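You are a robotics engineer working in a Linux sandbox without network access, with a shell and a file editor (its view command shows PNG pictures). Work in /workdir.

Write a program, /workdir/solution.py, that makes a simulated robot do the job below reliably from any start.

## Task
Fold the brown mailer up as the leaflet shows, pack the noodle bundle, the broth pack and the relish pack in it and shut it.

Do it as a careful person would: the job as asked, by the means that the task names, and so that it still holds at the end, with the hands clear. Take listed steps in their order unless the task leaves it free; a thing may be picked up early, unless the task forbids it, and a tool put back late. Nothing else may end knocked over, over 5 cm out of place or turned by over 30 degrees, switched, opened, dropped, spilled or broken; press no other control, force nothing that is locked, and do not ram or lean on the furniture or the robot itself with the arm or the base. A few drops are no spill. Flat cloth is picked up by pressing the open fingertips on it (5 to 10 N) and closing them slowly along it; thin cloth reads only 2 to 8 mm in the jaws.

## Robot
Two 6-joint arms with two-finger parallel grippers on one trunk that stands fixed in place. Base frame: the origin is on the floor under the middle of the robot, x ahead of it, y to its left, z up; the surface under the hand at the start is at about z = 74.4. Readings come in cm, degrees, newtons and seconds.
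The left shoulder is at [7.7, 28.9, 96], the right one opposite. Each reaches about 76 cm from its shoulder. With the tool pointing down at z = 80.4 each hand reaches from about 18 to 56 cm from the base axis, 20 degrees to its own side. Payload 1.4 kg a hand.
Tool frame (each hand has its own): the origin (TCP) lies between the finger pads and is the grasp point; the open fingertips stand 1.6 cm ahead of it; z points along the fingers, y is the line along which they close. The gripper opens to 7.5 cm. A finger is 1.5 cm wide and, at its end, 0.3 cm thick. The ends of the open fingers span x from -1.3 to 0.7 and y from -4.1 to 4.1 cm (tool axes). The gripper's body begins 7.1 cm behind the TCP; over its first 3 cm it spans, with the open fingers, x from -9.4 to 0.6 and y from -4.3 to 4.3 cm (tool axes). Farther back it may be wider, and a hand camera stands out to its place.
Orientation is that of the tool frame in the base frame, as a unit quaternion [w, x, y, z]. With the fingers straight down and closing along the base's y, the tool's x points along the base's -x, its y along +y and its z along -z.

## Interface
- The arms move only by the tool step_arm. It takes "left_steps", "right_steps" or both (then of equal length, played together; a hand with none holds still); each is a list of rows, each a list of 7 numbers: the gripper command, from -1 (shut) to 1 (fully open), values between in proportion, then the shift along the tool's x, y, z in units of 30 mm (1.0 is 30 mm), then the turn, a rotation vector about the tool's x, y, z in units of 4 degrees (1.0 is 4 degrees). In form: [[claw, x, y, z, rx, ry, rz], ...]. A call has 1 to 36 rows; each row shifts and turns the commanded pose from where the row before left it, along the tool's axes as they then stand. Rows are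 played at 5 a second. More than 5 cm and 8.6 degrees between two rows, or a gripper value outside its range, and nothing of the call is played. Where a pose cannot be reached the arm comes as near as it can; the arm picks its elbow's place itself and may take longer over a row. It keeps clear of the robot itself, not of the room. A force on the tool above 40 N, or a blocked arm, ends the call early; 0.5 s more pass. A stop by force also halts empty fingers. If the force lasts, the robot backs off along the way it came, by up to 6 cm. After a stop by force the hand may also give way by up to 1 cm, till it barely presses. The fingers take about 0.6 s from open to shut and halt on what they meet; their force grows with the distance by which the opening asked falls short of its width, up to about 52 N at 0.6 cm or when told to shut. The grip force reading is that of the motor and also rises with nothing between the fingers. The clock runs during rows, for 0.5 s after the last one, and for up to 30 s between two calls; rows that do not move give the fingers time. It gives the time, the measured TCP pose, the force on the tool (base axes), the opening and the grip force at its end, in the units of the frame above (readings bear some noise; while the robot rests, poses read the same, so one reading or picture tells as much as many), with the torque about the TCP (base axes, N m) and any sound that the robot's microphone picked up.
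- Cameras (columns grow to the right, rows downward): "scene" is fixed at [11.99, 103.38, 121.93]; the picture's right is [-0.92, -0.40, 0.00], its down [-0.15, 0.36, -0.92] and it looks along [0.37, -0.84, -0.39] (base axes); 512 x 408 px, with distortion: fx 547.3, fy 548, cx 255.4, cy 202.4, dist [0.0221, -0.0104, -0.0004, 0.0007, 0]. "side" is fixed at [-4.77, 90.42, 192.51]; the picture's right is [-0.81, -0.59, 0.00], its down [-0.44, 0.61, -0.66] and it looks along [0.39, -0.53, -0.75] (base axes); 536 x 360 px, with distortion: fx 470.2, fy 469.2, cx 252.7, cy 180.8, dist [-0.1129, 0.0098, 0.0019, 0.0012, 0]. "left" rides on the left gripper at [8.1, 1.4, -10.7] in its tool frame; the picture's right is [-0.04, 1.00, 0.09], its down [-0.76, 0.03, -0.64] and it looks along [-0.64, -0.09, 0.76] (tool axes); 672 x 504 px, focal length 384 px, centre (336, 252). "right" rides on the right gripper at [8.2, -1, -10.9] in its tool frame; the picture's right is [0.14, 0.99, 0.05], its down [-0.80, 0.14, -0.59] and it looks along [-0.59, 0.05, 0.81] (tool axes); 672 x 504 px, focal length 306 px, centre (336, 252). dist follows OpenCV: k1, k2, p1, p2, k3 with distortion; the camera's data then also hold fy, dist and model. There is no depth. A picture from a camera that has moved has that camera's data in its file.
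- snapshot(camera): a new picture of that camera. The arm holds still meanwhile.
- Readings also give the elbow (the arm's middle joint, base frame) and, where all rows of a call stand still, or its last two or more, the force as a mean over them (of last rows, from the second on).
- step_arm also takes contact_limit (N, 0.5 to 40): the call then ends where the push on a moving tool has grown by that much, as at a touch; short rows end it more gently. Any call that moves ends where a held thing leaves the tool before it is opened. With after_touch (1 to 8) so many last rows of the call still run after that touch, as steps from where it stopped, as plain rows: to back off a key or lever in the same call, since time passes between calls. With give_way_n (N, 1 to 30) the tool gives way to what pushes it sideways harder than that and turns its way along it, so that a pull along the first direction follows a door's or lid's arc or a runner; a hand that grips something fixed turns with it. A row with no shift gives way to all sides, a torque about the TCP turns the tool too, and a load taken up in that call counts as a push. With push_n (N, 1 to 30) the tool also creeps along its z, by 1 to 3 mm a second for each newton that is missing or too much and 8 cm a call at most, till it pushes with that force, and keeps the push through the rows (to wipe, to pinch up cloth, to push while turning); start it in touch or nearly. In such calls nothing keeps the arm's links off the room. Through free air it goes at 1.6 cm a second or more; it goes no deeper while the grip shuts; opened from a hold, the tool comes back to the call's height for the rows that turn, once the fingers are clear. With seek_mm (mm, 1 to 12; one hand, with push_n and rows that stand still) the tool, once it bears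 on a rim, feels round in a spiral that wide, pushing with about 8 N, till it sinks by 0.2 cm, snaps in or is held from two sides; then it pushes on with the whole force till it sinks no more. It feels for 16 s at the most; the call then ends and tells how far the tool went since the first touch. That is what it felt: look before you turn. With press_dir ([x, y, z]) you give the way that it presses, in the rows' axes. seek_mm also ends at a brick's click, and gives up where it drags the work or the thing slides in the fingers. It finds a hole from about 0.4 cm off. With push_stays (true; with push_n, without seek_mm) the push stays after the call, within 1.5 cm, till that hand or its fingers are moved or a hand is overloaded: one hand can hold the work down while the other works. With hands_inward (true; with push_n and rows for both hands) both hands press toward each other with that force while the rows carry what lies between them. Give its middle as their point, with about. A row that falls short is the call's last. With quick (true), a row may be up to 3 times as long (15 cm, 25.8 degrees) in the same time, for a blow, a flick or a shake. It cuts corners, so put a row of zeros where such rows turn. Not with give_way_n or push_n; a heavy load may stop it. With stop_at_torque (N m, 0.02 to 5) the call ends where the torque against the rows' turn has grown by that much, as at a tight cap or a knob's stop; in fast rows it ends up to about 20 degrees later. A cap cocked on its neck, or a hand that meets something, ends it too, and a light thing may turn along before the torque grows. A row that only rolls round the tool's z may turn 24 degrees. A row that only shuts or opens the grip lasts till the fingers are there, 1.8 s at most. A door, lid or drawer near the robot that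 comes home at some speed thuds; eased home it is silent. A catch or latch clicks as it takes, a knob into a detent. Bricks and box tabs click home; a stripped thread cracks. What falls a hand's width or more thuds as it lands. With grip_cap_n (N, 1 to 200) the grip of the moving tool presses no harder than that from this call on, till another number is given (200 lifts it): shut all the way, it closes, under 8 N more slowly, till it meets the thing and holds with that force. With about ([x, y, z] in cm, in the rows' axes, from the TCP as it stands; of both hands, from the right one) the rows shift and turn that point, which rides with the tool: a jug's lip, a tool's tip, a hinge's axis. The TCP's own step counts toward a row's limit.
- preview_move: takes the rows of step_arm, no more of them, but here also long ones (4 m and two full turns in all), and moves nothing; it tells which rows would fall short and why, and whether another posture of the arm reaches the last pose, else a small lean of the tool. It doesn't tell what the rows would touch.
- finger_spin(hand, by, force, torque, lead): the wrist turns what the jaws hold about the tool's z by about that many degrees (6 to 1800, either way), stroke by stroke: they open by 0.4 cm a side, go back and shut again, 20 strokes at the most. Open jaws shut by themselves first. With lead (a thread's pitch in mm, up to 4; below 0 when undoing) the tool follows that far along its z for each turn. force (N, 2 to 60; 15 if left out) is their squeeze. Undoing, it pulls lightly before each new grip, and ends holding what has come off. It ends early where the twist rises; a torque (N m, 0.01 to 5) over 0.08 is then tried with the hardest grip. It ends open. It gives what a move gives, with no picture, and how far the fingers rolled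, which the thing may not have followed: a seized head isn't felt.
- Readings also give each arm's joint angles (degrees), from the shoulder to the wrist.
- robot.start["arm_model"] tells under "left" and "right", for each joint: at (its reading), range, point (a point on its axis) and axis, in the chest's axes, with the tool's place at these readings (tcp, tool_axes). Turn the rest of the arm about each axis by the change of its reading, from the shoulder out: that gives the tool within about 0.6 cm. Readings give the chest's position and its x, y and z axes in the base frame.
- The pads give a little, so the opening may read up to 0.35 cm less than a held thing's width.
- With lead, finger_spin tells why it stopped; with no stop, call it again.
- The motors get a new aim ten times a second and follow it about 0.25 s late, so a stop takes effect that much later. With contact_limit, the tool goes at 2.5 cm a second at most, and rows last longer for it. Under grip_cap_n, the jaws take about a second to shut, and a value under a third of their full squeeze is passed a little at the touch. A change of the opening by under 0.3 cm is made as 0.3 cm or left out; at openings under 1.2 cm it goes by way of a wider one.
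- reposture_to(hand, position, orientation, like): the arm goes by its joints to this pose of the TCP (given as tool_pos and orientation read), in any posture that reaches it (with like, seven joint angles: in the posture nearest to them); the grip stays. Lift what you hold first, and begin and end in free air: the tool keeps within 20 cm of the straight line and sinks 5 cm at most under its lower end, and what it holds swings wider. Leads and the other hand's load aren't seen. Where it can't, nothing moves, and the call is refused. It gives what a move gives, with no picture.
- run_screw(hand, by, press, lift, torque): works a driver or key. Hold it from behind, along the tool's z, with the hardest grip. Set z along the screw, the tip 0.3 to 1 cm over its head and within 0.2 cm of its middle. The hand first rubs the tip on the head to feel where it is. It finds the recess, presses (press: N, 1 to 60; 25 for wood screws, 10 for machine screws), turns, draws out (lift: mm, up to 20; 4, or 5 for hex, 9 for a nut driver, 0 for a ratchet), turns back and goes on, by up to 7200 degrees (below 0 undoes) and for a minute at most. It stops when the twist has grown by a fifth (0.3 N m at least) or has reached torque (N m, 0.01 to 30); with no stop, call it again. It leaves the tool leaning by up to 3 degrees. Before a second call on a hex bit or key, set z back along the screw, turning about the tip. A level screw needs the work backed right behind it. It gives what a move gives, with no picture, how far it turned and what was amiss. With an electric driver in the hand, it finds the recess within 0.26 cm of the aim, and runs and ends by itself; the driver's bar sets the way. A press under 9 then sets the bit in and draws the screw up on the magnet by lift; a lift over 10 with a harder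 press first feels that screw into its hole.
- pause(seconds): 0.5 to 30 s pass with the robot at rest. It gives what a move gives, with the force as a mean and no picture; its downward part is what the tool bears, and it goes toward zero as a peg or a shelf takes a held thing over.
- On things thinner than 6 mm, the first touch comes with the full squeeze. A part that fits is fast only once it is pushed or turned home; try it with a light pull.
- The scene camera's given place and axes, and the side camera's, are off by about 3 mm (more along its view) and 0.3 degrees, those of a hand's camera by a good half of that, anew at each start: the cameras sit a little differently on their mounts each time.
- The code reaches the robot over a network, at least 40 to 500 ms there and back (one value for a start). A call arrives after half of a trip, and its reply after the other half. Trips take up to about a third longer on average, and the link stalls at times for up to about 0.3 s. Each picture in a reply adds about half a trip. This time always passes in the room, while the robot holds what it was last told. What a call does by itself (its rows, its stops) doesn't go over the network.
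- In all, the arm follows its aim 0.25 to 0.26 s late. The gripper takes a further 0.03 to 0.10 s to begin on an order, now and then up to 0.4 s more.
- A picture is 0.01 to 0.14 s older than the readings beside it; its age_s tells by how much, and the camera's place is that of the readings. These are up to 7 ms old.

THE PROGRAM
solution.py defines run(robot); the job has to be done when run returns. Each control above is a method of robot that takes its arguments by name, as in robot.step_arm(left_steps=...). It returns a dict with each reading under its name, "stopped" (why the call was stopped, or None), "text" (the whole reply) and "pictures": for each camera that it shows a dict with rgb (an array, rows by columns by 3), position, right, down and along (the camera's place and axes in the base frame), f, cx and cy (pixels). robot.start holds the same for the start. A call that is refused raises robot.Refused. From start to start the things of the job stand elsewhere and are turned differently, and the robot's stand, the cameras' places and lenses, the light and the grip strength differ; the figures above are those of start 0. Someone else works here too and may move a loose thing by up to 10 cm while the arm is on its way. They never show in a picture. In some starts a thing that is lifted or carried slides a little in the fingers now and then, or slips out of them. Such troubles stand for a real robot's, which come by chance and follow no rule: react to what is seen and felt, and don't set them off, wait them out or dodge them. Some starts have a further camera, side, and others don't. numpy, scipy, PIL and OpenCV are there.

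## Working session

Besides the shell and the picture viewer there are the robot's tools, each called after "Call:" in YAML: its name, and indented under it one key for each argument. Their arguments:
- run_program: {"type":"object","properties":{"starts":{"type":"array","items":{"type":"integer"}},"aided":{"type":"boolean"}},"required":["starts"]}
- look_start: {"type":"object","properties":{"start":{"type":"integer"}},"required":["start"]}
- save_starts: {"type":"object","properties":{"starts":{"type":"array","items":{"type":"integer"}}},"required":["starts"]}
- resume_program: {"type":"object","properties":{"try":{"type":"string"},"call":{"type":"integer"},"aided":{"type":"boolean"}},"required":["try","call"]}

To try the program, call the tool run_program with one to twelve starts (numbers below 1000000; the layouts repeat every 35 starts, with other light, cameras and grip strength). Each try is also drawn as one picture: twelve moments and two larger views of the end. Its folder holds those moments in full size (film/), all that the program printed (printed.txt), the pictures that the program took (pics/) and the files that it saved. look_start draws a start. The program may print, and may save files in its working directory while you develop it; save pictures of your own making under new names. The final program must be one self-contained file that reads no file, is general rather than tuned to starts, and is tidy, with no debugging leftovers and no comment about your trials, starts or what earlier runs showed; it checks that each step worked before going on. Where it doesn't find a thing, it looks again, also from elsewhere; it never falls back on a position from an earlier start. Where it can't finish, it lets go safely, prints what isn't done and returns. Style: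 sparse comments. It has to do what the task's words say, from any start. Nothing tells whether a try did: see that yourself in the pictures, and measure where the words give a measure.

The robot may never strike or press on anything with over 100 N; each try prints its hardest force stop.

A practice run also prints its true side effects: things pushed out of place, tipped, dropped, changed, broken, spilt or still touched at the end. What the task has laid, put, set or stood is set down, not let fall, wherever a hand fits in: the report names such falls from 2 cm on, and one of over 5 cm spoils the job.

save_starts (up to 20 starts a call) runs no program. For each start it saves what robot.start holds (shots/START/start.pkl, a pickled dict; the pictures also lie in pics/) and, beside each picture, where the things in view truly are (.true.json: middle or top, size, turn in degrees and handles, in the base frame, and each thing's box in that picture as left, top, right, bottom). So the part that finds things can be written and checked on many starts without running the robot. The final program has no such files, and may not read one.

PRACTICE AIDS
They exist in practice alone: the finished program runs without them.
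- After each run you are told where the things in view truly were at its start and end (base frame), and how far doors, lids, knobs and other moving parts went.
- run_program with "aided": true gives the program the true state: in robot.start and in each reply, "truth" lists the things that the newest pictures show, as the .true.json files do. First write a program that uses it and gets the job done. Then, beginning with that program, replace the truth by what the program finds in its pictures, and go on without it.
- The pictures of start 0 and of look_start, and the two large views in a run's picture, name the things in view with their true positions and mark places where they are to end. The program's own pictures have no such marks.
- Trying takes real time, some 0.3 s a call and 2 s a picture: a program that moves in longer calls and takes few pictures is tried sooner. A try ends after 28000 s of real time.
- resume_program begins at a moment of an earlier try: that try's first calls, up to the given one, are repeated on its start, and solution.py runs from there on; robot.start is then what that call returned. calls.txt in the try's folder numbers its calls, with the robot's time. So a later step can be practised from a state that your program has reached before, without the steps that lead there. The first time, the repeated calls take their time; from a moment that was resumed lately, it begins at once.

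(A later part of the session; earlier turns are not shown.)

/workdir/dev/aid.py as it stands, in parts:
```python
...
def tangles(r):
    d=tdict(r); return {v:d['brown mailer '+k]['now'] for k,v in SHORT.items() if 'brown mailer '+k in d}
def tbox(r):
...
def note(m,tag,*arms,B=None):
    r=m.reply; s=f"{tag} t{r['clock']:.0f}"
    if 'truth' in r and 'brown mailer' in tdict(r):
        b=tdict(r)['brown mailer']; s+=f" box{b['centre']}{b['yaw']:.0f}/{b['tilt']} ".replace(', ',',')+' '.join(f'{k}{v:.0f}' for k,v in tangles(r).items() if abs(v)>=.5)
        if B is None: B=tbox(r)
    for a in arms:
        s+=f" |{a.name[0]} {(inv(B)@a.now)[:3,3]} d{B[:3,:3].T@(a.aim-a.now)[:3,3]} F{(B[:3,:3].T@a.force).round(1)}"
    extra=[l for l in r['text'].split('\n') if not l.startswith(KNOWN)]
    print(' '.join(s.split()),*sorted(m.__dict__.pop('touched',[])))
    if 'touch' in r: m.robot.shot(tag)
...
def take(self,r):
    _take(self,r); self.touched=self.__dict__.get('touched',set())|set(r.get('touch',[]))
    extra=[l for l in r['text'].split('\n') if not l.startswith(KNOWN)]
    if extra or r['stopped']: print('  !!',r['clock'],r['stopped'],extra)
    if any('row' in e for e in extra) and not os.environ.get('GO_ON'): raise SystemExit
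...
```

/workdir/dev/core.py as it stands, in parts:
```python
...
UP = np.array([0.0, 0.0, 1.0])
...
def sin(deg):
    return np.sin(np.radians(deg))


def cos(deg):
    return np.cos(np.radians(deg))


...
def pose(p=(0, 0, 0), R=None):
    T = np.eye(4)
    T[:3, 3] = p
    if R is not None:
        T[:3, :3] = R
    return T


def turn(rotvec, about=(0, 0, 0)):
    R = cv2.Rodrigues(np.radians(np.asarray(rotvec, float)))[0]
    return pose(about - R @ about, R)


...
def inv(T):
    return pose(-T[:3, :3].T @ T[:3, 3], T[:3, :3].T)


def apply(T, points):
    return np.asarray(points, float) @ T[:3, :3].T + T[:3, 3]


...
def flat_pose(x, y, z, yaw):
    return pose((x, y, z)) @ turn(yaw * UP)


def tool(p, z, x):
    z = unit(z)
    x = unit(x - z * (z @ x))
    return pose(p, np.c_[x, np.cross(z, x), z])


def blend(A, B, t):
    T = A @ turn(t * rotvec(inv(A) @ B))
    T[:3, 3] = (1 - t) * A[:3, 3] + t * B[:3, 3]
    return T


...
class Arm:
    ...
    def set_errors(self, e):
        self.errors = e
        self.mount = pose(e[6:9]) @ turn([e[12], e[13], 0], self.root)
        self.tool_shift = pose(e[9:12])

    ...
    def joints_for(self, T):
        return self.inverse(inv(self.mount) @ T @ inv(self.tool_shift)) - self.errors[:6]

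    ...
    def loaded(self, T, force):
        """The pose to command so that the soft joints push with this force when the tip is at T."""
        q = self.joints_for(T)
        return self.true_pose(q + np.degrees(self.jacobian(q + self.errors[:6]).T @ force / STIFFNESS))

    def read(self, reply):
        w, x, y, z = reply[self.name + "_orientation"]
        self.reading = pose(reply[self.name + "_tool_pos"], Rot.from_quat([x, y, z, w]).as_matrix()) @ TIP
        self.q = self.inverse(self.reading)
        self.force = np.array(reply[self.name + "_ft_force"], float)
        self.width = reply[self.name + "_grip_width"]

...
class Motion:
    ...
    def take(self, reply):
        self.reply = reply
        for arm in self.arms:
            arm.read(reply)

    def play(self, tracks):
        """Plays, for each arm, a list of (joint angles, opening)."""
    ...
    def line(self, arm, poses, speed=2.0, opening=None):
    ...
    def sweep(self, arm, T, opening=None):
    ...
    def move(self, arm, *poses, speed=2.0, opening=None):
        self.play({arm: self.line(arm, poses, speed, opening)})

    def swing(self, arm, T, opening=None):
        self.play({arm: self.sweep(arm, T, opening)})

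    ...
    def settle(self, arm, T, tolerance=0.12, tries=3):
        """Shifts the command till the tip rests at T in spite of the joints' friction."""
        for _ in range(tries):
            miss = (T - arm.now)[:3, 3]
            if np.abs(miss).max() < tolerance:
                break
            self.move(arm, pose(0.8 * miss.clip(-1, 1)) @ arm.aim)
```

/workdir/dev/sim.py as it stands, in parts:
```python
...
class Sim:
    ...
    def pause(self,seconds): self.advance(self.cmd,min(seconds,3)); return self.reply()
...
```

```bash
cd /workdir/dev; cat mk.sh; cat > e3.py <<'E'
def run(robot):
    m=Motion(robot); L,R=m.arms; C=pickle.load(open('/workdir/dev/cal.pkl','rb'))
    for a in m.arms: a.set_errors(C[0,a.name])
    B=tbox(robot.start); W=lambda *f: B[:3,:3]@f
    park=lambda a: tool([32,30*a.side,90],[0,0,-1],[-1,0,0])
    m.play({a:m.sweep(a,park(a),0) for a in m.arms})
    hold=lambda z: B@tool([3,3,z],[-.5,0,-1],[1,0,0])
    m.swing(R,hold(4),5); m.move(R,hold(.4),speed=1); m.move(R,R.loaded(hold(.4),W(0,0,-18)),speed=1); note(m,'hold',R)
    f=lambda y,z: B@tool([-4,y,z],[.0,sin(20),-cos(20)],[-1,0,0])@pose([0,2,0])
    m.swing(L,f(-13.2,4),4); m.move(L,f(-13.2,.7)); m.settle(L,f(-13.2,.7))
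    for y,z,F in ((-13.1,.1,(0,0,-2.5)),(-12.2,.1,(0,4,-2.5)),(-12.2,.1,(0,8,-2.5)),(-12.2,.1,(0,8,0))): m.move(L,L.loaded(f(y,z),W(*F)),speed=.5); note(m,'sc',L)
    for a in (5,15,30,45):
        m.move(L,L.loaded(f(-5.9-6.3*cos(a),.1+6.3*sin(a)),W(0,8*cos(a)+1.5*sin(a),-8*sin(a)+1.5*cos(a))),speed=.6); note(m,f'up{a}',L)
    m.move(L,f(-5.9-7.5*cos(a),7.5*sin(a)),f(-14,3),speed=.8); note(m,'rel')
    f=lambda y,z: B@tool([-4,y,z],[.0,sin(20),-cos(20)],[-1,0,0])
    m.move(L,f(-14.5,3),opening=0); m.move(L,f(-13.5,.5),f(-10.5,.6),speed=.8); note(m,'under',L)
    if tangles(m.reply)['F']<5: return
    arc=lambda a,r=4.3: f(-5.9-r*cos(a)-.4,r*sin(a))
    a0=10
    for a in (50,70,90,110,130,150):
        m.move(L,*[arc(t) for t in np.arange(a0,a+1,10)],speed=1); note(m,f'to{a}',L)
        a0=max(10,a-90)
        m.move(L,*[arc(t) for t in np.arange(a,a0-1,-10)],speed=1); note(m,f'back{a0}')
    m.take(robot.pause(seconds=20)); note(m,'20s')
    m.move(L,*[arc(t) for t in np.arange(a0,a+1,10)],speed=1); m.take(robot.pause(seconds=20)); note(m,f'to{a}',L)
    m.move(L,*[arc(t) for t in np.arange(a,19,-10)],speed=1); note(m,f'back{a0}')
    m.move(R,hold(2)); note(m,'up')
E
./mk.sh core.py aid.py e3.py; python3 -c "from sim import *; go(Sim(errors=cal(0)),sel=slice(0,None,3))"
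```

```text
#!/bin/bash
cd /workdir/dev; cat "$@" > ../solution.py
hold t8 box[43.9,5.0,74.5]-100/0 |r [3.05 2.99 0.53] d[ 6.19 -4.72 -7.06] F[ 0.6 -0.1 20. ] R:base
sc t14 box[43.9,5.0,74.5]-100/0 |l [ -4.23 -11.54 0.77] d[ 0. -0.42 -0.55] F[ 0.1 -0.7 3.8] L:table R:base
sc t16 box[43.9,5.0,74.5]-100/0 |l [ -3.81 -10.3 0.88] d[0.59 1.96 0.61] F[-0. -3.3 1.9] L:front L:table R:base
  !! 17.600000000001124 None ['ARMS CLOSE rail W -0.2 at 5']
sc t18 box[43.9,5.0,74.5]-100/0 |l [ -3.82 -10.25 0.85] d[1.48 4.55 2.21] F[-0.1 -6.6 1.1] L:front R:base
  !! 18.700000000000514 None ['ARMS CLOSE rail W -0.5 at 0']
sc t19 box[44.0,5.0,74.5]-100/0 |l [ -3.81 -10.28 0.9 ] d[1.67 5.16 2.91] F[-0.2 -7. 0. ] L:front R:base
  !! 19.600000000000016 None ['ARMS CLOSE rail W -0.6 at 0']
up5 t20 box[44.0,5.0,74.5]-100/0 F5 |l [ -3.81 -10.21 1.41] d[1.73 5.35 3.24] F[-0.3 -7.6 0.4] L:front R:base
  !! 20.499999999999517 None ['ARMS CLOSE rail J -1.0 at 0']
up15 t20 box[44.1,5.0,74.5]-101/0 F15 LFe-1 RFe-1 |l [ -3.78 -10.12 2.46] d[1.58 4.92 2.84] F[-0.3 -7.3 1.4] L:front R:base
  !! 21.399999999999018 None ['ARMS CLOSE rail J -1.2 at 0']
up30 t21 box[44.1,5.0,74.5]-101/0 F28 LFe-1 RFe-1 |l [-3.78 -9.54 3.86] d[1.28 4.07 2.11] F[-0.2 -6.7 2.8] L:front R:base
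  !! 22.29999999999852 None ['ARMS CLOSE rail J -1.4 at 0']
up45 t22 box[44.1,5.0,74.5]-101/0 F40 LFe-1 RFe-1 |l [-3.78 -8.8 4.91] d[0.89 3.14 1.34] F[-0.1 -5.6 3.8] L:front R:base
  !! 24.999999999997023 None ['ARMS CLOSE rail J -1.0 at 0']
rel t25 box[44.1,5.0,74.5]-101/0 F19 LFe-1 RFe-1 L:front R:base
under t28 box[44.1,5.0,74.5]-101/0 F14 LFe-1 RFe-1 |l [ -3.78 -12.06 0.23] d[-0.06 1.32 0.37] F[ 0.7 -2.5 0.7] L:front R:base
to50 t29 box[44.1,5.0,74.5]-101/0 F40 LFe-1 RFe-1 |l [ -3.84 -10.84 2.66] d[-0.02 1.54 0.64] F[ 0.8 -2.7 1.4] L:front R:base
back10 t31 box[44.1,5.0,74.5]-101/0 F18 LFe-1 RFe-1 L:front R:base
to70 t33 box[44.1,5.0,74.5]-101/0 F61 |l [-3.94 -9.01 3.81] d[0.08 1. 0.24] F[-0. -1.4 1. ] L:front R:base
back10 t35 box[44.1,5.0,74.5]-101/0 F28 LFe-1 RFe-1 L:front R:base
  !! 37.099999999999376 None ['ARMS CLOSE rail W -0.2 at 8']
to90 t37 box[44.1,5.0,74.5]-101/0 F80 |l [-3.81 -7. 4.3 ] d[-0.07 0.45 0. ] F[ 0.1 -0.8 0.6] L:front R:base
  !! 39.40000000000219 None ['ARMS CLOSE rail W -0.2 at 0']
back10 t39 box[44.1,5.0,74.5]-101/0 F54 L:front R:base
  !! 42.10000000000549 None ['ARMS CLOSE rail W -0.2 at 8']
to110 t42 box[44.1,5.0,74.5]-101/0 F100 |l [-3.84 -5.49 4.18] d[-0.06 0.42 -0.14] F[ 0.1 -0.9 1.1] L:front R:base
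  !! 44.60000000000854 None ['ARMS CLOSE rail W -1.3 at 0']
back20 t45 box[44.1,5.0,74.5]-101/0 F75 L:front R:base
  !! 47.500000000012086 None ['ARMS CLOSE rail W -0.2 at 7']
to130 t48 box[44.1,5.0,74.5]-101/0 F124 |l [-3.78 -3.87 3.65] d[-0.14 0.08 -0.35] F[ 0.1 -0.3 1.5] L:front R:base
  !! 50.00000000001514 None ['ARMS CLOSE rail W -2.2 at 0']
back40 t50 box[44.1,5.0,74.5]-101/0 F99 L:front R:base
  !! 52.900000000018686 None ['ARMS CLOSE rail W -0.2 at 5']
to150 t53 box[44.1,5.0,74.5]-101/0 F138 LFe-12 RFe-12 |l [-3.78 -3.07 2.95] d[-0.15 0.24 -0.8 ] F[ 0.2 -2.7 4.5] L:front R:base R:front
  !! 55.40000000002174 None ['ARMS CLOSE rail W -2.9 at 0']
back60 t55 box[44.1,5.0,74.5]-101/0 F114 L:front R:base R:front
20s t58 box[44.1,5.0,74.5]-101/0 F114 R:base
  !! 60.90000000002846 None ['ARMS CLOSE rail W -0.2 at 3']
to150 t64 box[44.2,5.0,74.5]-101/0 F138 LFe-13 RFe-13 |l [-3.85 -3.35 2.77] d[-0.06 0.42 -0.62] F[ 0.2 -2.6 4. ] L:front R:base R:front
  !! 67.20000000002479 None ['ARMS CLOSE rail W -2.9 at 0']
back60 t67 box[44.2,5.0,74.5]-101/0 F114 L:front R:base R:front
up t69 box[44.0,4.9,74.5]-101/0 F114 R:base
```

```bash
cd /workdir/dev; sed -i 's/tool(\[3,3,z\],\[-.5,0,-1\],\[1,0,0\])/tool([4,4,z],[-.7,0,-1],[1,0,0])/; s/\[.0,sin(20),-cos(20)\]/[.15,sin(20),-cos(20)]/; s/W(0,0,-18)/W(0,0,-16)/' e3.py; ./mk.sh core.py aid.py e3.py; python3 -c "from sim import *; go(Sim(errors=cal(0)),sel=slice(0,None,3))" | cut -c1-120 | awk 'NR<12 || /!!/'
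```

```text
hold t8 box[43.9,5.0,74.5]-100/0 |r [4.03 4.12 0.59] d[ 6.13 -4.98 -6.94] F[ 0.2 -0. 16.6] R:back R:base
sc t15 box[43.9,5.0,74.5]-100/0 |l [ -4.21 -11.6 0.84] d[-0.17 -0.52 -0.66] F[-0. -1.1 4.8] L:table R:back R:base
sc t17 box[43.9,5.0,74.5]-100/0 |l [ -4.2 -11.54 0.8 ] d[0.75 3.32 0.88] F[ 0.1 -7.1 8.1] L:table R:back R:base
sc t19 box[44.0,5.0,74.5]-100/0 |l [ -3.92 -10.3 0.96] d[1.32 4.84 2.58] F[-0.3 -6.7 1.6] L:front L:table R:back R:base
sc t20 box[44.1,5.0,74.5]-101/0 F1 |l [ -3.96 -10.24 1.03] d[1.74 5.47 3.34] F[-0.7 -6.7 0. ] L:front R:back R:base
up5 t21 box[44.2,5.0,74.5]-101/0 F5 |l [ -3.94 -10.22 1.52] d[1.85 5.65 3.72] F[-0.9 -7.1 0.4] L:front R:back R:base
up15 t22 box[44.3,5.0,74.5]-102/0 F15 LFe-1 RFe-1 |l [ -3.91 -10.09 2.59] d[1.63 5.09 3.25] F[-0.7 -6.9 1.4] L:front R:b
up30 t23 box[44.3,5.0,74.5]-102/0 F29 LFe-1 RFe-1 |l [-3.91 -9.51 4. ] d[1.22 4.08 2.39] F[-0.4 -6.2 2.6] L:front R:back
up45 t24 box[44.3,5.0,74.5]-102/0 F40 LFe-1 RFe-1 |l [-3.9 -8.77 5.03] d[0.75 2.97 1.51] F[-0.2 -5. 3.3] L:front R:back 
rel t27 box[44.3,5.0,74.5]-102/0 F17 LFe-1 RFe-1 L:front R:back R:base
under t30 box[44.3,5.0,74.5]-102/0 F14 LFe-1 RFe-1 |l [ -3.51 -12.05 0.29] d[-0.1 1.05 0.31] F[ 0.6 -1.8 0.5] L:front R:
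```

```bash
cd /workdir/dev; sed -i 's/tool(\[4,4,z\]/tool([4,2.8,z]/' e3.py; ./mk.sh core.py aid.py e3.py
```

```text
(no output)
```

Call:
run_program:
  starts: [0]
  aided: true

```text
start 0: the program ran to its end; ended at 35 s after 18 calls; force stops 0; side effects: kit box is still touched; picture: runs/015_start0/film.png
truly, at the start (base frame, cm): brown mailer middle [43.9, 5.0, 74.6], turned -100.0 degrees; noodle bundle middle [34.5, -29.9, 75.2], turned 96.0 degrees; brown mailer inside top [44.3, 4.9, 74.7], turned -100.0 degrees; broth pack middle [27.3, 27.5, 75.2], turned 77.0 degrees; relish pack middle [64.7, -17.4, 75.3], turned 162.0 degrees; brown mailer front wall middle [35.0, 6.5, 74.6], turned to 0.0 degrees (shut 90.0, open 0.0); brown mailer right inner wall middle [40.6, -15.2, 74.6], turned to 0.0 degrees (shut 90.0, open 0.0); brown mailer left front ear middle [37.2, 18.9, 74.6], turned to -0.0 degrees (shut 90.0, open 0.0); brown mailer right wall top middle [41.1, -11.8, 74.6], turned to 0.0 degrees (shut 90.0, open 0.0); brown mailer right outer wall middle [41.7, -8.3, 74.6], turned to -0.0 degrees (shut 90.0, open 0.0); brown mailer right front ear middle [33.1, -6.0, 74.6], turned to -0.0 degrees (shut 90.0, open 0.0); brown mailer left outer wall middle [46.2, 18.3, 74.6], turned to -0.0 degrees (shut 90.0, open 0.0); brown mailer left wall top middle [46.8, 21.7, 74.6], turned to 0.0 degrees (shut 90.0, open 0.0); brown mailer right back ear middle [50.6, -9.0, 74.6], turned to 0.0 degrees (shut 90.0, open 0.0); brown mailer left inner wall middle [47.3, 25.1, 74.6], turned to 0.0 degrees (shut 90.0, open 0.0); brown mailer back wall middle [52.9, 3.5, 74.6], turned to -0.0 degrees (shut 90.0, open 0.0)
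truly, at the end (base frame, cm): brown mailer middle [44.4, 4.8, 74.6], turned -102.0 degrees; noodle bundle middle [34.5, -29.9, 75.2], turned 96.0 degrees; brown mailer inside top [44.8, 4.7, 74.7], turned -102.0 degrees; broth pack middle [27.3, 27.5, 75.2], turned 77.0 degrees; relish pack middle [64.7, -17.4, 75.3], turned 162.0 degrees; brown mailer front wall middle [35.6, 6.7, 74.6], turned to 0.0 degrees (shut 90.0, open 0.0); brown mailer back wall middle [53.3, 3.0, 74.6], turned to 0.0 degrees (shut 90.0, open 0.0); brown mailer right outer wall middle [41.6, -8.4, 74.6], turned to 0.0 degrees (shut 90.0, open 0.0); brown mailer left front ear middle [38.3, 19.0, 74.6], turned to 0.0 degrees (shut 90.0, open 0.0); brown mailer right back ear middle [50.6, -9.4, 74.6], turned to 0.0 degrees (shut 90.0, open 0.0); brown mailer right wall top middle [40.9, -11.8, 74.6], turned to -0.0 degrees (shut 90.0, open 0.0); brown mailer right front ear middle [33.1, -5.7, 74.6], turned to 0.0 degrees (shut 90.0, open 0.0); brown mailer right inner wall middle [40.2, -15.2, 74.6], turned to -0.0 degrees (shut 90.0, open 0.0); brown mailer left outer wall middle [47.2, 18.0, 74.6], turned to 0.0 degrees (shut 90.0, open 0.0); brown mailer lid middle [62.0, 1.1, 74.6], turned to -0.0 degrees (shut 90.0, open 0.0); brown mailer right lid wing middle [59.7, -10.2, 74.6], turned to 0.0 degrees (shut 90.0, open 0.0)
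truly, parts that move: brown mailer front wall turns from 90 (shut) to 0 (open) degrees: 0 at the start, 0 to 0.1 on the way, 0 at the end; brown mailer right inner wall turns from 90 (shut) to 0 (open) degrees: 0 at the start, 0 to 0 on the way, -0 at the end; brown mailer left front ear turns from 90 (shut) to 0 (open) degrees: -0 at the start, -0 to -0 on the way, 0 at the end; brown mailer right wall top turns from 90 (shut) to 0 (open) degrees: 0 at the start, 0 to 0 on the way, -0 at the end; brown mailer right outer wall turns from 90 (shut) to 0 (open) degrees: -0 at the start, -0 to -0 on the way, 0 at the end; brown mailer right front ear turns from 90 (shut) to 0 (open) degrees: -0 at the start, -0 to -0 on the way, 0 at the end; brown mailer left outer wall turns from 90 (shut) to 0 (open) degrees: -0 at the start, -0 to -0 on the way, 0 at the end; brown mailer left wall top turns from 90 (shut) to 0 (open) degrees: 0 at the start, 0 to 0 on the way, 0 at the end
hold t10 box[43.9,5.0,74.6]-100/0 |r [4.46 2.69 0.04] d[ 5.71 -4.69 -6.21] F[-0.8 1.3 17. ]
sc t17 box[43.9,5.0,74.6]-100/0 |l [ -4.18 -11.59 0.82] d[-0.21 -0.52 -0.64] F[ 1. -1.7 3.5]
sc t20 box[43.9,5.0,74.6]-100/0 |l [ -3.97 -10.09 0.99] d[0.52 1.84 0.68] F[ 0.8 -2.7 1.6]
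sc t22 box[44.4,4.8,74.6]-102/0 |l [-3.62 -9.84 1.34] d[1.1 3.81 2.16] F[-0.2 -5.8 3.6]
sc t23 box[44.4,4.8,74.6]-102/0 |l [-2.18 -5.5 4.06] d[-0.06 0.29 0.27] F[ 1.6 0.2 -0.5]
up5 t24 box[44.4,4.8,74.6]-102/0 |l [-2.13 -5.14 4.82] d[-0.04 0.24 0.39] F[ 0.4 -0.3 -0.9]
up15 t26 box[44.4,4.8,74.6]-102/0 |l [-2.37 -5.45 5.51] d[-0.02 0.23 0.3 ] F[-0.1 -0.3 -2. ]
up30 t27 box[44.4,4.8,74.6]-102/0 |l [-2.73 -5.89 6.1 ] d[-0.07 0.25 0.26] F[-0.1 -1. -1.3]
up45 t28 box[44.4,4.8,74.6]-102/0 |l [-3.26 -6.21 6.34] d[-0.02 0.21 0.18] F[ 0.1 -1.5 -1. ]
rel t31 box[44.4,4.8,74.6]-102/0
under t35 box[44.4,4.8,74.6]-102/0 |l [ -3.64 -11.28 0.71] d[-0.05 0.11 -0.11] F[-0.3 -1.8 0.8]
```

```bash
cd /workdir/dev; cat e2.py; head -c 1800 ../runs/014_start0/printed.txt
```

```text
def run(robot):
    m=Motion(robot); L,R=m.arms; C=pickle.load(open('/workdir/dev/cal.pkl','rb'))
    for a in m.arms: a.set_errors(C[0,a.name])
    B=tbox(robot.start)
    park=lambda a: tool([32,30*a.side,90],[0,0,-1],[-1,0,0])
    m.play({a:m.sweep(a,park(a),0) for a in m.arms})
    hold=lambda z: B@tool([7,2.5,z],[-.25,0,-1],[1,-.2,0])
    m.swing(R,hold(4),0); m.move(R,hold(-3),speed=1)
    for lean,w in ((60,4),(45,4)):
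        f=lambda x,z: B@tool([x,0,z],[sin(lean),.25,-cos(lean)],[0.3,-1,0])@pose([0,-w/2-.3,0])
        m.swing(L,f(-25,5),w); m.move(L,f(-24.3,.7)); m.settle(L,f(-24.3,.7))
        for x,z in ((-24.3,-.3),(-23.5,-.3),(-23,-.3),(-22.3,-.3),(-22.3,.7),(-22.3,1.7)): m.move(L,f(x,z),speed=.5); note(m,f'sp{lean}',L)
        m.move(L,f(-26,2)); note(m,'rel'); m.move(L,f(-26,9)); m.move(L,f(-22,9),f(-22,.3),f(-26,5)); note(m,'flat')
    f=lambda y,z: B@tool([-6,y,z],[.1,.0,-1],[-1,0,0])
    m.swing(L,f(-14,6),0); m.move(L,f(-13,.7)); m.settle(L,f(-13,.7))
    for y,z in ((-13,-.1),(-12,-.1),(-11,-.1),(-10,0),(-10,.7),(-10,1.5),(-9.5,2.5),(-8.5,3.5)): m.move(L,f(y,z),speed=.5); note(m,'sc',L)
    m.move(L,f(-14,3.5),speed=.5); note(m,'rel',L)
    f=lambda y,z: B@tool([-6,y,z],[.1,.42,-1],[-1,0,0])
    m.move(L,f(-14,.4),f(-10.5,.6),speed=.5); note(m,'under',L)
    if tangles(m.reply)['F']<10: return
    arc=lambda a,r=4.3: f(-5.9-r*cos(a),r*sin(a))
    a0=10
    for a in (45,70,90,110,130,150):
        m.move(L,*[arc(t) for t in np.arange(a0,a+1,5)],speed=1); note(m,f'to{a}',L)
        a0=max(10,a-80)
        m.move(L,*[arc(t) for t in np.arange(a,a0-1,-5)],speed=1); note(m,f'back{a0}')
    m.take(robot.pause(seconds=20)); note(m,'20s')
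    m.move(R,hold(4)); note(m,'up',R)
sp60 t13 box[43.9,5.0,74.6]-100/0 |l [-23.17 0.07 2.12] d[-0.06 0.16 -0.41] F[ 1.2 -2. 2.3]
sp60 t14 box[43.9,5.0,74.6]-100/0 |l [-22.94 0.21 2.1 ] d[ 0.51 0.02 -0.39] F[-3.7 -0.2 2.6]
sp60 t16 box[43.9,5.0,74.6]-100/0 |l [-22.75 0.39 2.1 ] d[ 0.82 -0.16 -0.39] F[-2.9 0.6 2.1]
sp60 t17 box[43.9,5.0,74.6]-100/0 |l [-22.64 0.79 2.12] d[ 1.41 -0.55 -0.41] F[-6.9 1.4 1.8]
sp60 t18 box[43.9,5.0,74.6]-100/0 |l [-22.63 0.61 2.18] d[ 1.4 -0.38 0.53] F[-4.7 1.1 0.1]
sp60 t19 box[43.9,5.0,74.6]-100/0 Lo2 Lt2 Li2 |l [-22.52 0.66 3.13] d[ 1.29 -0.34 0.58] F[-4. 0.5 -1. ]
rel t20 box[43.9,5.0,74.6]-100/0 Lo1 Lt1 Li1
flat t25 box[43.9,5.0,74.6]-100/0 Lo1 Lt1 Li1
sp45 t30 box[43.9,5.0,74.6]-100/0 Lo1 Lt1 Li1 |l [-22.75 0.37 1.77] d[-0.04 -0.01 -0.39] F[-2.6 -1.2 4. ]
sp45 t31 box[43.9,5.0,74.6]-100/0 Lo1 Lt1 Li1 |l [-22.58 0.47 1.79] d[ 0.59 -0.1 -0.42] F[-3.3 -0.4 1.4]
sp45 t32 box[43.9,5.0,74.6]-100/0 Lo1 Lt1 Li1 |l [-22.15 0.61 1.78] d[ 0.66 -0.25 -0.41] F[-2.4 -0.1 2.1]
sp45 t33 box[43.9,5.0,74.6]-100/0 Lo3 Lt2 Li1 |l [-21.57 0.7 1.75] d[ 0.78 -0.33 -0.38] F[-2.9 1. 1.3]
sp45 t34 box[43.9,5.0,74.6]-99/0 Lo5 Lt2 Li2 |l [-21.14 0.65 2. ] d[ 0.35 -0.19 0.37] F[-2.4 1.8 -0.6]
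sp45 t35 box[43.9,5.0,74.6]-99/0 Lo7 Lt4 Li3 |l [-21.13 0.58 2.94] d[ 0.34 -0.11 0.43] F[-1.2 0.8 -1.4]
rel t36 box[43.9,5.0,74.6]-99/0 Lt1 Li1
flat t41 box[43.9,5.0,74.6]-99/0 Lt1 Li1
sc t48 box[44.0,5.0,74.6]-99/0 Lt1 |l [ -5.87 -13.12 0.18] d[-0.12 0.02 -0.28] F[-0.1 -0.1 1.2]
sc t50 box[44.0,5.0,74.6]-99/0 Lt1 |l [ -5.99 -12.82 0.06] d[ 0.01 0.72 -0.16] F[-0.6 -1.1 0.4]
sc t51 box[44.0,5.0,74.6]-100/0 Lt1 |l [ -6.05 -12.28 0.11] d[ 0.12 1.16 -0.21] F[-0.2 -1.3 0.1]
sc t52 box[44.3,5.1,74.6]-101/0 Lt1 |l [ -5.97 -12.33 0.12] d[ 0.38 1.82 -0.12] F[-0.1 -2.7 0.8]
sc t53 box[44.5,5.1,74.6]-102/0 Lt1 |l [ -5.7 -12
```

View /workdir/runs/015_start0/film.png

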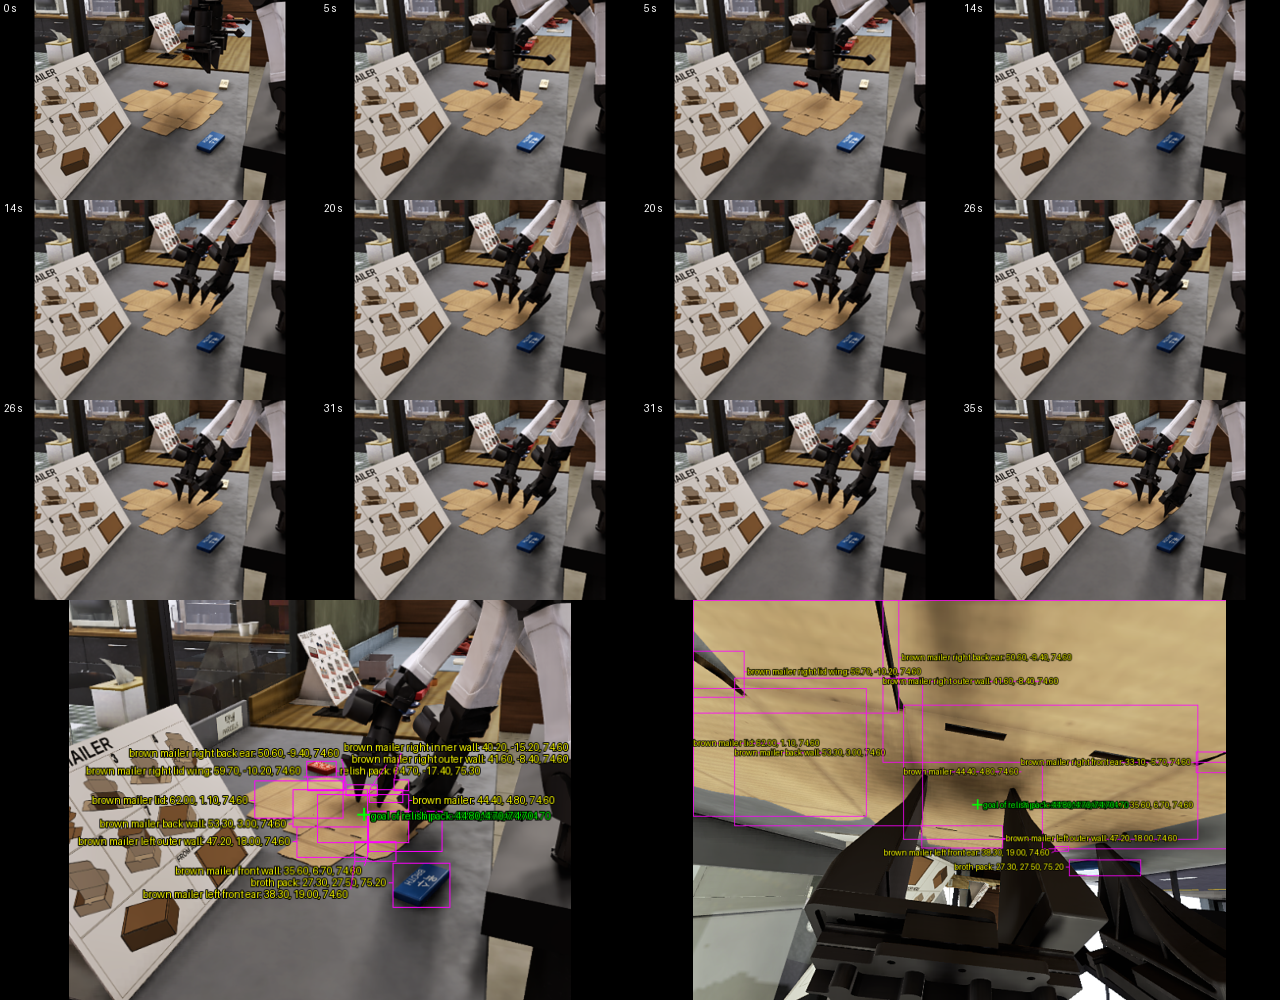

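```bash
cd /workdir/dev; sed -i "s/f'{k}{v:.0f}' for k,v in tangles(r).items() if abs(v)>=.5/f'{k}{v:.{int(abs(v)<3)}f}' for k,v in tangles(r).items() if abs(v)>=.25/" aid.py
cat > e4.py <<'E'
def run(robot):
    m=Motion(robot); L,R=m.arms; C=pickle.load(open('/workdir/dev/cal.pkl','rb'))
    for a in m.arms: a.set_errors(C[0,a.name])
    B=tbox(robot.start); W=lambda *f: B[:3,:3]@f
    park=lambda a: tool([32,30*a.side,90],[0,0,-1],[-1,0,0])
    m.play({a:m.sweep(a,park(a),0) for a in m.arms})
    g=lambda B,z: B@tool([0,1.5,z],[0,0,-1],[1,-.6,0])
    m.swing(R,g(B,4),7); m.move(R,g(B,.3),R.loaded(g(B,.3),W(0,0,-8)),speed=1); note(m,'press',R)
    B2=flat_pose(40,-2,B[2,3],-165)
    m.move(R,*[R.loaded(g(blend(B,B2,t),.3),W(0,0,-8)) for t in np.linspace(0,1,6)],speed=1); note(m,'turned',R)
    m.move(R,g(B2,4),speed=1); B=tbox(m.reply)
    hold=lambda z: B@tool([0,3,z],[0,-.4,-1],[0,1,0])
    m.swing(R,hold(4),7); m.move(R,hold(.4),speed=1); m.move(R,R.loaded(hold(.4),W(0,-3,-16)),speed=1); note(m,'hold',R)
    for lean in (15,30,45,60):
        B=tbox(m.reply)
        f=lambda y,z: B@tool([3,y,z],[0,sin(lean),-cos(lean)],[1,0,0])@pose([0,-2.5,0])
        m.swing(L,f(-13.4,4),5); m.move(L,f(-13.2,.9)); m.settle(L,f(-13.2,.9)); z=.3*sin(lean)
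        for y,z,F in ((-13.1,z,(0,0,-2)),(-12.,z,(0,4,-2)),(-12.2,z,(0,8,-5)),(-12.2,z,(0,8,-1)),(-12.2,z+.2,(0,8,1)),(-12.2,z+.5,(0,8,1.5))):
            m.move(L,L.loaded(f(y,z),W(*F)),speed=.5); note(m,f's{lean}',L,B=tbox(m.reply)@pose([0,2.5*cos(lean),2.5*sin(lean)]))
            if tangles(m.reply)['F']>3: break
        if lean==60:
            for a in (15,30,45):
                m.move(L,L.loaded(f(-5.9-6.3*cos(a),.2+6.3*sin(a)),W(0,8*cos(a)+2*sin(a),-8*sin(a)+2*cos(a))),speed=.6); note(m,f'up{a}',L)
        m.move(L,pose(W(0,-1.5,0))@L.now,f(-14,5),speed=.8); note(m,'rel')
        if lean<60: m.move(L,f(-11,5),f(-11,-.5),f(-11,5)); note(m,'flat')
    f=lambda y,z: B@tool([3,y,z],[0,sin(45),-cos(45)],[1,0,0])
    m.move(L,f(-14.5,3),opening=0); m.move(L,f(-13.5,.3),f(-10.5,.3),speed=.8); note(m,'under',L)
    if tangles(m.reply)['F']<5: return
    arc=lambda a,r=4.3: f(-5.9-r*cos(a)-.3,r*sin(a))
    a0=10
    for a in (50,70,90,110,130,150):
        m.move(L,*[arc(t) for t in np.arange(a0,a+1,10)],speed=1); note(m,f'to{a}',L)
        a0=max(10,a-100)
        m.move(L,*[arc(t) for t in np.arange(a,a0-1,-10)],speed=1); note(m,f'back{a0}')
    m.take(robot.pause(seconds=20)); note(m,'20s')
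    m.move(L,*[arc(t) for t in np.arange(a0,a+1,10)],speed=1); m.take(robot.pause(seconds=20)); note(m,f'to{a}',L)
    m.move(L,*[arc(t) for t in np.arange(a,19,-10)],speed=1); note(m,f'back{a0}')
    m.move(R,hold(2)); note(m,'up')
E
./mk.sh core.py aid.py e4.py; python3 -c "from sim import *; go(Sim(errors=cal(0),mut=.35),sel=slice(0,None,3))" | cut -c1-130 | awk 'NR<6 || /!!/ || /rel|under|Err|Fail|to150/'
```

```text
  File "/workdir/solution.py", line 274, in run
    m.swing(R,g(B,4),7); m.move(R,g(B,.3),R.loaded(g(B,.3),W(0,0,-8)),speed=1); note(m,'press',R)
    ~~~~~~~^^^^^^^^^^^^
  File "/workdir/solution.py", line 219, in swing
    self.play({arm: self.sweep(arm, T, opening)})
    raise Failed(f"the {arm.name} hand cannot reach {T[:3, 3].round(1)} {arm.joints_for(T).round()}")
<run_path>.Failed: the right hand cannot reach [45.4  4.7 78.4] [42. 88. -0. 91. 87. -5.]
```

```bash
cd /workdir/dev; sed -i 's/tool(\[0,1.5,z\],\[0,0,-1\],\[1,-.6,0\])/tool([0,1.5,z],[-.25,.15,-1],[1,-.6,0])/' e4.py
./mk.sh core.py aid.py e4.py; python3 -c "from sim import *; go(Sim(errors=cal(0),mut=.35),sel=slice(0,None,3))" | cut -c1-130 | awk 'NR<6 || /!!/ || /rel|under|Err|Fail|to150/'
```

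```text
press t7 box[43.9,5.0,74.5]-100/0 |r [0.01 1.39 0.45] d[ 2.2 -1.51 -3.44] F[-0. -0.4 8.7] R:base
turned t12 box[37.9,-1.6,74.5]-101/0 |r [-0.33 4.21 0.66] d[ 3.34 -2.85 -2.57] F[-1.9 1.8 7.2] R:base
  File "/workdir/solution.py", line 279, in run
    m.swing(R,hold(4),7); m.move(R,hold(.4),speed=1); m.move(R,R.loaded(hold(.4),W(0,-3,-16)),speed=1); note(m,'hold',R)
    ~~~~~~~^^^^^^^^^^^^^
    raise Failed(f"the {arm.name} hand cannot reach {T[:3, 3].round(1)} {arm.joints_for(T).round()}")
<run_path>.Failed: the right hand cannot reach [39.2 -3.4 78.4] [  35.   49.   75.   70.   71. -134.]
```

```bash
cd /workdir/dev; python3 - <<'E'
s=open('core.py').read()
s=s.replace('''def blend(A, B, t):''','''def hand(p, facing, pitch=0, roll=0):
    """Fingers down with the camera towards `facing`; then their tips swing that way by pitch, to its left by roll."""
    return pose(p) @ turn(facing * UP) @ turn([roll, 0, 0]) @ turn([0, -pitch, 0]) @ turn([180, 0, 0])


def blend(A, B, t):''')
open('core.py','w').write(s)
s=open('e4.py').read()
s=s.replace("tool([0,1.5,z],[-.25,.15,-1],[1,-.6,0])","hand([0,1.5,z],-10,-18)").replace("tool([0,3,z],[0,-.4,-1],[0,1,0])","hand([0,3,z],80,-20)")
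open('e4.py','w').write(s)
E
./mk.sh core.py aid.py e4.py; python3 -c "from sim import *; go(Sim(errors=cal(0),mut=.35),sel=slice(0,None,3))" | cut -c1-130 | awk 'NR<6 || /!!/ || /rel|under|Err|Fail|to150/'
```

```text
press t7 box[43.9,5.0,74.5]-100/0 |r [0.03 1.42 0.46] d[ 2.28 -1.56 -3.47] F[ 0. -0.6 8.6] R:base
turned t12 box[39.2,-0.9,74.5]-106/0 |r [0.58 2.8 0.57] d[ 3.61 -2.48 -2.53] F[-2. 1.2 6.6] R:base
  File "/workdir/solution.py", line 284, in run
    m.swing(R,hold(4),7); m.move(R,hold(.4),speed=1); m.move(R,R.loaded(hold(.4),W(0,-3,-16)),speed=1); note(m,'hold',R)
    ~~~~~~~^^^^^^^^^^^^^
    raise Failed(f"the {arm.name} hand cannot reach {T[:3, 3].round(1)} {arm.joints_for(T).round()}")
<run_path>.Failed: the right hand cannot reach [40.8 -2.8 78.4] [  35.   49.   75.   65.   70. -119.]
```

```bash
cd /workdir/dev; cat >> aid.py <<'E'
def begin(robot,s=0):
    m=Motion(robot); C=pickle.load(open('/workdir/dev/cal.pkl','rb'))
    for a in m.arms: a.set_errors(C[s,a.name])
    m.play({a:m.sweep(a,hand([32,30*a.side,90],180),0) for a in m.arms})
    return m
def easy(a,p):
    d=p-a.root; r=np.hypot(*d[:2]); return hand(p,np.degrees(np.arctan2(d[1],d[0]))+180,-np.clip((r-25)*1.2,0,45))
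def twist(m,B2):
    B=tbox(m.reply); M=blend(B,B2,.5); P={a:apply(inv(M),apply(M,[0,1,0])+[0,11*a.side,0]) for a in m.arms}
    g=lambda a,B,z: easy(a,apply(B,P[a]+[0,0,z]))
    m.play({a:m.sweep(a,g(a,B,4),0) for a in m.arms})
    m.play({a:m.line(a,[g(a,B,.3),a.loaded(g(a,B,.3),-5*UP)],1) for a in m.arms})
    m.play({a:[(a.joints_for(a.loaded(g(a,blend(B,B2,t),.3),-5*UP)),0) for t in np.linspace(0,1,20)] for a in m.arms})
    m.play({a:m.line(a,[g(a,B2,4)],1) for a in m.arms}); note(m,'turned')
    m.play({a:m.sweep(a,hand([32,30*a.side,90],180),0) for a in m.arms})
E
python3 - <<'E'
s=open('e4.py').read().split('\n')
s[1:11]=["    m=begin(robot); L,R=m.arms; B=tbox(robot.start); W=lambda *f: B[:3,:3]@f","    twist(m,flat_pose(40,-2,B[2,3],-170)); B=tbox(m.reply)"]
open('e4.py','w').write('\n'.join(s))
E
./mk.sh core.py aid.py e4.py; python3 -c "from sim import *; go(Sim(errors=cal(0),mut=.35),sel=slice(0,None,3))" | cut -c1-130 | awk 'NR<6 || /!!/ || /rel|under|Err|Fail|to150/'
```

```text
turned t13 box[43.2,-2.6,74.5]-142/0 L:front R:back R:right back ear R:right outer
hold t22 box[43.2,-2.6,74.5]-142/0 |r [0.05 3.15 0.47] d[ 4.12 -1.78 -4.87] F[ 1.5 2.1 16. ] R:base
s15 t28 box[43.2,-2.6,74.5]-142/0 |l [ 3.05 -13.57 0.05] d[-0.05 -0.25 -0.53] F[-0. -0.5 2.9] L:table R:base
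  !! 30.19999999999414 None ['ARMS CLOSE fin rail -0.0 at 6']
s15 t30 box[43.2,-2.6,74.5]-142/0 |l [ 2.72 -12.19 0.12] d[-0.33 2.93 0.95] F[-0.3 -3.7 1.5] L:front L:table R:base
  !! 31.69999999999331 None ['ARMS CLOSE fin rail -0.3 at 0']
  !! 32.999999999994365 None ['ARMS CLOSE fin barrel -1.5 at 0']
  !! 34.09999999999571 None ['ARMS CLOSE fin barrel -2.4 at 0']
  !! 34.799999999996565 None ['ARMS CLOSE fin barrel -2.0 at 0']
  !! 38.900000000001576 None ['ARMS CLOSE fin barrel -1.9 at 0']
rel t39 box[43.2,-2.6,74.5]-142/0 L:front R:base
  !! 41.00000000000414 None ['ARMS CLOSE fin rail -0.5 at 1']
  !! 47.80000000001245 None ['ARMS CLOSE fin rail -0.2 at 8']
  !! 49.10000000001404 None ['ARMS CLOSE fin rail -0.3 at 0']
  !! 50.80000000001612 None ['ARMS CLOSE fin rail -0.1 at 0']
  !! 51.900000000017464 None ['ARMS CLOSE fin rail -0.0 at 2']
  !! 52.800000000018564 None ['ARMS CLOSE fin rail -0.1 at 0']
rel t56 box[43.3,-2.7,74.5]-142/0 R:base
  !! 57.60000000002443 None ['ARMS CLOSE fin rail -0.0 at 2']
rel t70 box[43.4,-2.7,74.5]-142/0 R:base
  !! 73.5000000000101 None ['PLATFORM left J -0.2 at 2']
  !! 74.400000000008 None ['PLATFORM left J -1.1 at 0']
  !! 75.10000000000637 None ['PLATFORM left J -1.5 at 0']
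  !! 76.40000000000335 None ['PLATFORM left J -1.6 at 0']
  !! 78.09999999999938 None ['PLATFORM left J -1.7 at 0']
  !! 78.99999999999729 None ['PLATFORM left J -0.7 at 0']
  !! 80.69999999999332 None ['PLATFORM left J -0.7 at 0']
    raise Failed(f"the {arm.name} hand cannot reach {T[:3, 3].round(1)} {arm.joints_for(T).round()}")
<run_path>.Failed: the left hand cannot reach [36.9  2.5 80.8] [ 27.  41. 156. -88.  68.  85.]
```

```bash
cd /workdir/dev; python3 - <<'E'
s=open('aid.py').read()
s=s.replace("""    if extra or r['stopped']: print""","""    self.touched|={'!'+e.replace('ARMS CLOSE ','').split(' at ')[0].replace(' ','_') for e in extra if e[:4] in ('ARMS','PLAT')}; extra=[e for e in extra if e[:4] not in ('ARMS','PLAT')]
    if extra or r['stopped']: print""")
open('aid.py','w').write(s)
E
sed -i 's/twist(m,flat_pose(40,-2,B\[2,3\],-170));/twist(m,flat_pose(40,-2,B[2,3],-170)); twist(m,flat_pose(41,-2,B[2,3],-195));/; s/hand(\[0,3,z\],80,-20)/hand([0,3.5,z],90,-30)/' e4.py
./mk.sh core.py aid.py e4.py; python3 -c "from sim import *; go(Sim(errors=cal(0),mut=.35),sel=slice(0,None,3))" | cut -c1-170 | sed 's/box\[[^ ]*//'
```

```text
turned t13  L:front R:back R:right back ear R:right outer
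turned t25  L:front R:back
hold t35  |r [-0.11 3.69 0.56] d[ 4.15 0.5 -4.73] F[ 0.1 2.4 15.6] R:base
s15 t40  |l [ 3.06 -13.35 0.06] d[ 0.12 -0.24 -0.52] F[ 0. -0.2 2.6] L:table R:base
s15 t42  |l [ 2.83 -12.17 0.11] d[-0.4 2.26 0.47] F[-0.1 -3.7 1.7] L:front L:table R:base
s15 t43  |l [ 2.82 -12.15 0.12] d[-0.8 3.85 0.78] F[-0.1 -6.7 4.6] L:front L:table R:base
s15 t44  |l [ 2.82 -12.13 0.12] d[-1.09 4.78 2.06] F[ 0.2 -6.9 -0. ] L:front L:table R:base
s15 t45  F1.1 |l [ 2.82 -12.11 0.25] d[-1.22 5.2 2.78] F[-0. -7.7 0. ] !fin_rail_-0.1 L:front R:base
s15 t46  F5 LFe-0.3 RFe-0.3 |l [ 2.83 -12.09 0.71] d[-1.24 5.27 2.77] F[-0.1 -8. 0.5] !fin_rail_-0.4 L:front R:base
rel t50  L:front R:base
flat t52  L:front R:base
s30 t56  |l [ 3.17 -13.47 0.13] d[ 0.09 -0.22 -0.64] F[ 0.2 -0.8 3. ] L:table R:base
s30 t58  |l [ 2.85 -12.17 0.2 ] d[-0.22 1.54 0.47] F[-0.1 -3.5 1.5] L:front L:table R:base
s30 t59  |l [ 2.85 -12.15 0.19] d[-0.43 2.37 0.69] F[-0. -6.4 4.3] L:front L:table R:base
s30 t60  |l [ 2.85 -12.14 0.2 ] d[-0.81 3.47 2.18] F[ 0.1 -6.3 0. ] L:front L:table R:base
s30 t61  F1.2 |l [ 2.86 -12.11 0.34] d[-1. 3.96 3.01] F[-0.1 -7.7 0.1] L:front R:base
s30 t62  F5 LFe-0.3 RFe-0.3 |l [ 2.84 -12.16 0.79] d[-1.03 4.03 3.05] F[-0.1 -8.2 0.6] L:front R:base
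rel t65  L:front R:base
flat t67  L:front R:base
s45 t72  |l [ 3.2 -13.35 0.21] d[ 0.08 -0.19 -0.76] F[ 0.1 -1.8 3.6] L:table R:base
s45 t73  |l [ 3.01 -12.15 0.23] d[-0.14 1. 0.26] F[ 0.1 -3.9 2.1] L:front L:table R:base
s45 t74  |l [ 3.01 -12.15 0.23] d[-0.17 1.29 0.14] F[ 0.2 -6.5 4.7] L:front L:table R:base
s45 t75  |l [ 2.98 -12.23 0.25] d[-0.56 2.29 1.77] F[ 0. -6.4 0.5] L:front L:table R:base
s45 t77  F0.8 |l [ 2.98 -12.19 0.34] d[-0.72 2.72 2.73] F[-0. -7.8 0.1] L:front R:base
s45 t77  F5 LFe-0.3 RFe-0.3 |l [ 2.99 -12.15 0.81] d[-0.75 2.78 2.78] F[-0. -8.4 0.7] L:front R:base
rel t80  L:front R:base
flat t83  L:front R:base
s60 t86  |l [ 3.07 -13.43 0.26] d[ 0.08 -0.03 -0.79] F[ 0.1 -3.7 4.1] L:table R:base
s60 t88  |l [ 2.9 -12.22 0.28] d[ 0.05 0.61 -0.12] F[-0.2 -4.9 2.4] L:front L:table R:base
s60 t89  |l [ 2.9 -12.22 0.27] d[ 0.09 0.62 -0.62] F[ 0. -6. 4.6] L:front L:table R:base
s60 t90  |l [ 2.9 -12.2 0.28] d[-0.17 1.32 1.01] F[-0.1 -5.8 0.6] L:front L:table R:base
s60 t91  F1.0 |l [ 2.92 -12.17 0.4 ] d[-0.28 1.6 1.92] F[-0.1 -8. 0.2] L:front L:table R:base
s60 t92  F6 LFe-0.3 RFe-0.3 |l [ 2.93 -12.1 0.92] d[-0.32 1.6 1.91] F[-0.1 -9.1 0.9] L:front R:base
up15 t93  F17 LFe-0.6 RFe-0.6 |l [ 2.91 -10.59 4.35] d[-0.21 1.34 1.09] F[ 0.5 -7.1 1.9] L:front R:base
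up30 t93  F30 LFe-0.7 RFe-0.7 |l [ 2.9 -10.12 5.55] d[-0.08 0.98 0.45] F[ 0.2 -6.4 3. ] L:front R:base
up45 t94  F35 LFe-0.6 RFe-0.6 |l [ 2.85 -9.73 5.99] d[0.16 1.05 0.27] F[-0.3 -7.1 3.8] L:front R:base
rel t96  F8 LFe-0.5 RFe-0.5 L:front R:base
under t99  F7 LFe-0.4 RFe-0.4 |l [ 3.03 -12.1 0.19] d[-0.1 1.49 0.12] F[-0.1 -8.6 5.7] L:front L:table R:base
to50 t101  F42 LFe-0.5 RFe-0.5 |l [ 3.18 -9.83 2.68] d[-0.26 0.75 0.62] F[ 0.2 -1. -0.1] L:front L:table R:base
back10 t102  F25 LFe-0.7 RFe-0.6 L:front R:base
to70 t104  F58 LFe-0.3 RFe-0.3 |l [ 2.99 -8.42 3.53] d[-0.06 0.64 0.51] F[-0.1 -1.3 0.1] L:front R:base
back10 t106  F33 LFe-0.6 RFe-0.6 L:front R:base
to90 t109  F82 |l [ 2.95 -6.85 4.1 ] d[-0.02 0.53 0.2 ] F[-0. -1.1 -0.1] L:front R:base
back10 t111  F56 LFe-0.4 RFe-0.4 L:front R:base
to110 t114  F104 |l [ 2.99 -5.15 4.11] d[-0.02 0.4 -0.07] F[-0. -0.9 0.5] L:front R:base
back10 t116  F79 L:front R:base
to130 t119  F126 |l [ 2.92 -3.64 3.63] d[ 0.05 0.19 -0.33] F[ 0. -0.6 0.8] L:front R:base
back30 t122  F101 L:front R:base
to150 t125  F140 LFe-16 RFe-16 |l [ 2.96 -2.88 2.92] d[ 0.02 0.39 -0.76] F[ 0.4 -3.5 4.5] L:front R:base
back50 t128  F116 LFe0.3 RFe0.3 L:front R:base
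20s t131  F116 LFe0.3 RFe0.3 R:base
to150 t137  F140 LFe-21 RFe-21 |l [ 3.01 -2.93 2.83] d[-0.03 0.43 -0.68] F[ 0.4 -4.5 3.6] L:front R:base
back50 t140  F116 LFe0.3 RFe0.3 L:front R:base
up t141  F116 LFe0.3 RFe0.3 R:base
```

```bash
cd /workdir/dev; sed -i 's/hand(\[0,3.5,z\],90,-30)/hand([0,4.5,z],90,-35)/; s/f(-11,5),f(-11,-.5),f(-11,5)/f(-11,4),f(-11,-.5),f(-11,4)/' e4.py; ./mk.sh core.py aid.py e4.py
cat > last.sh <<'E'
#!/bin/bash
d=$(ls -d /workdir/runs/*start${1:-*} | tail -1); echo $d; cat $d/printed.txt
E
chmod +x last.sh
cat >> aid.py <<'E'
if 'sim' not in sys.modules:
    import builtins
    def print(*a,**k):
        with open('log.txt','a') as f: builtins.print(*a,**k,file=f)
E
sed -i 's/printed.txt/log.txt/' last.sh; ./mk.sh core.py aid.py e4.py
```

```text
(no output)
```

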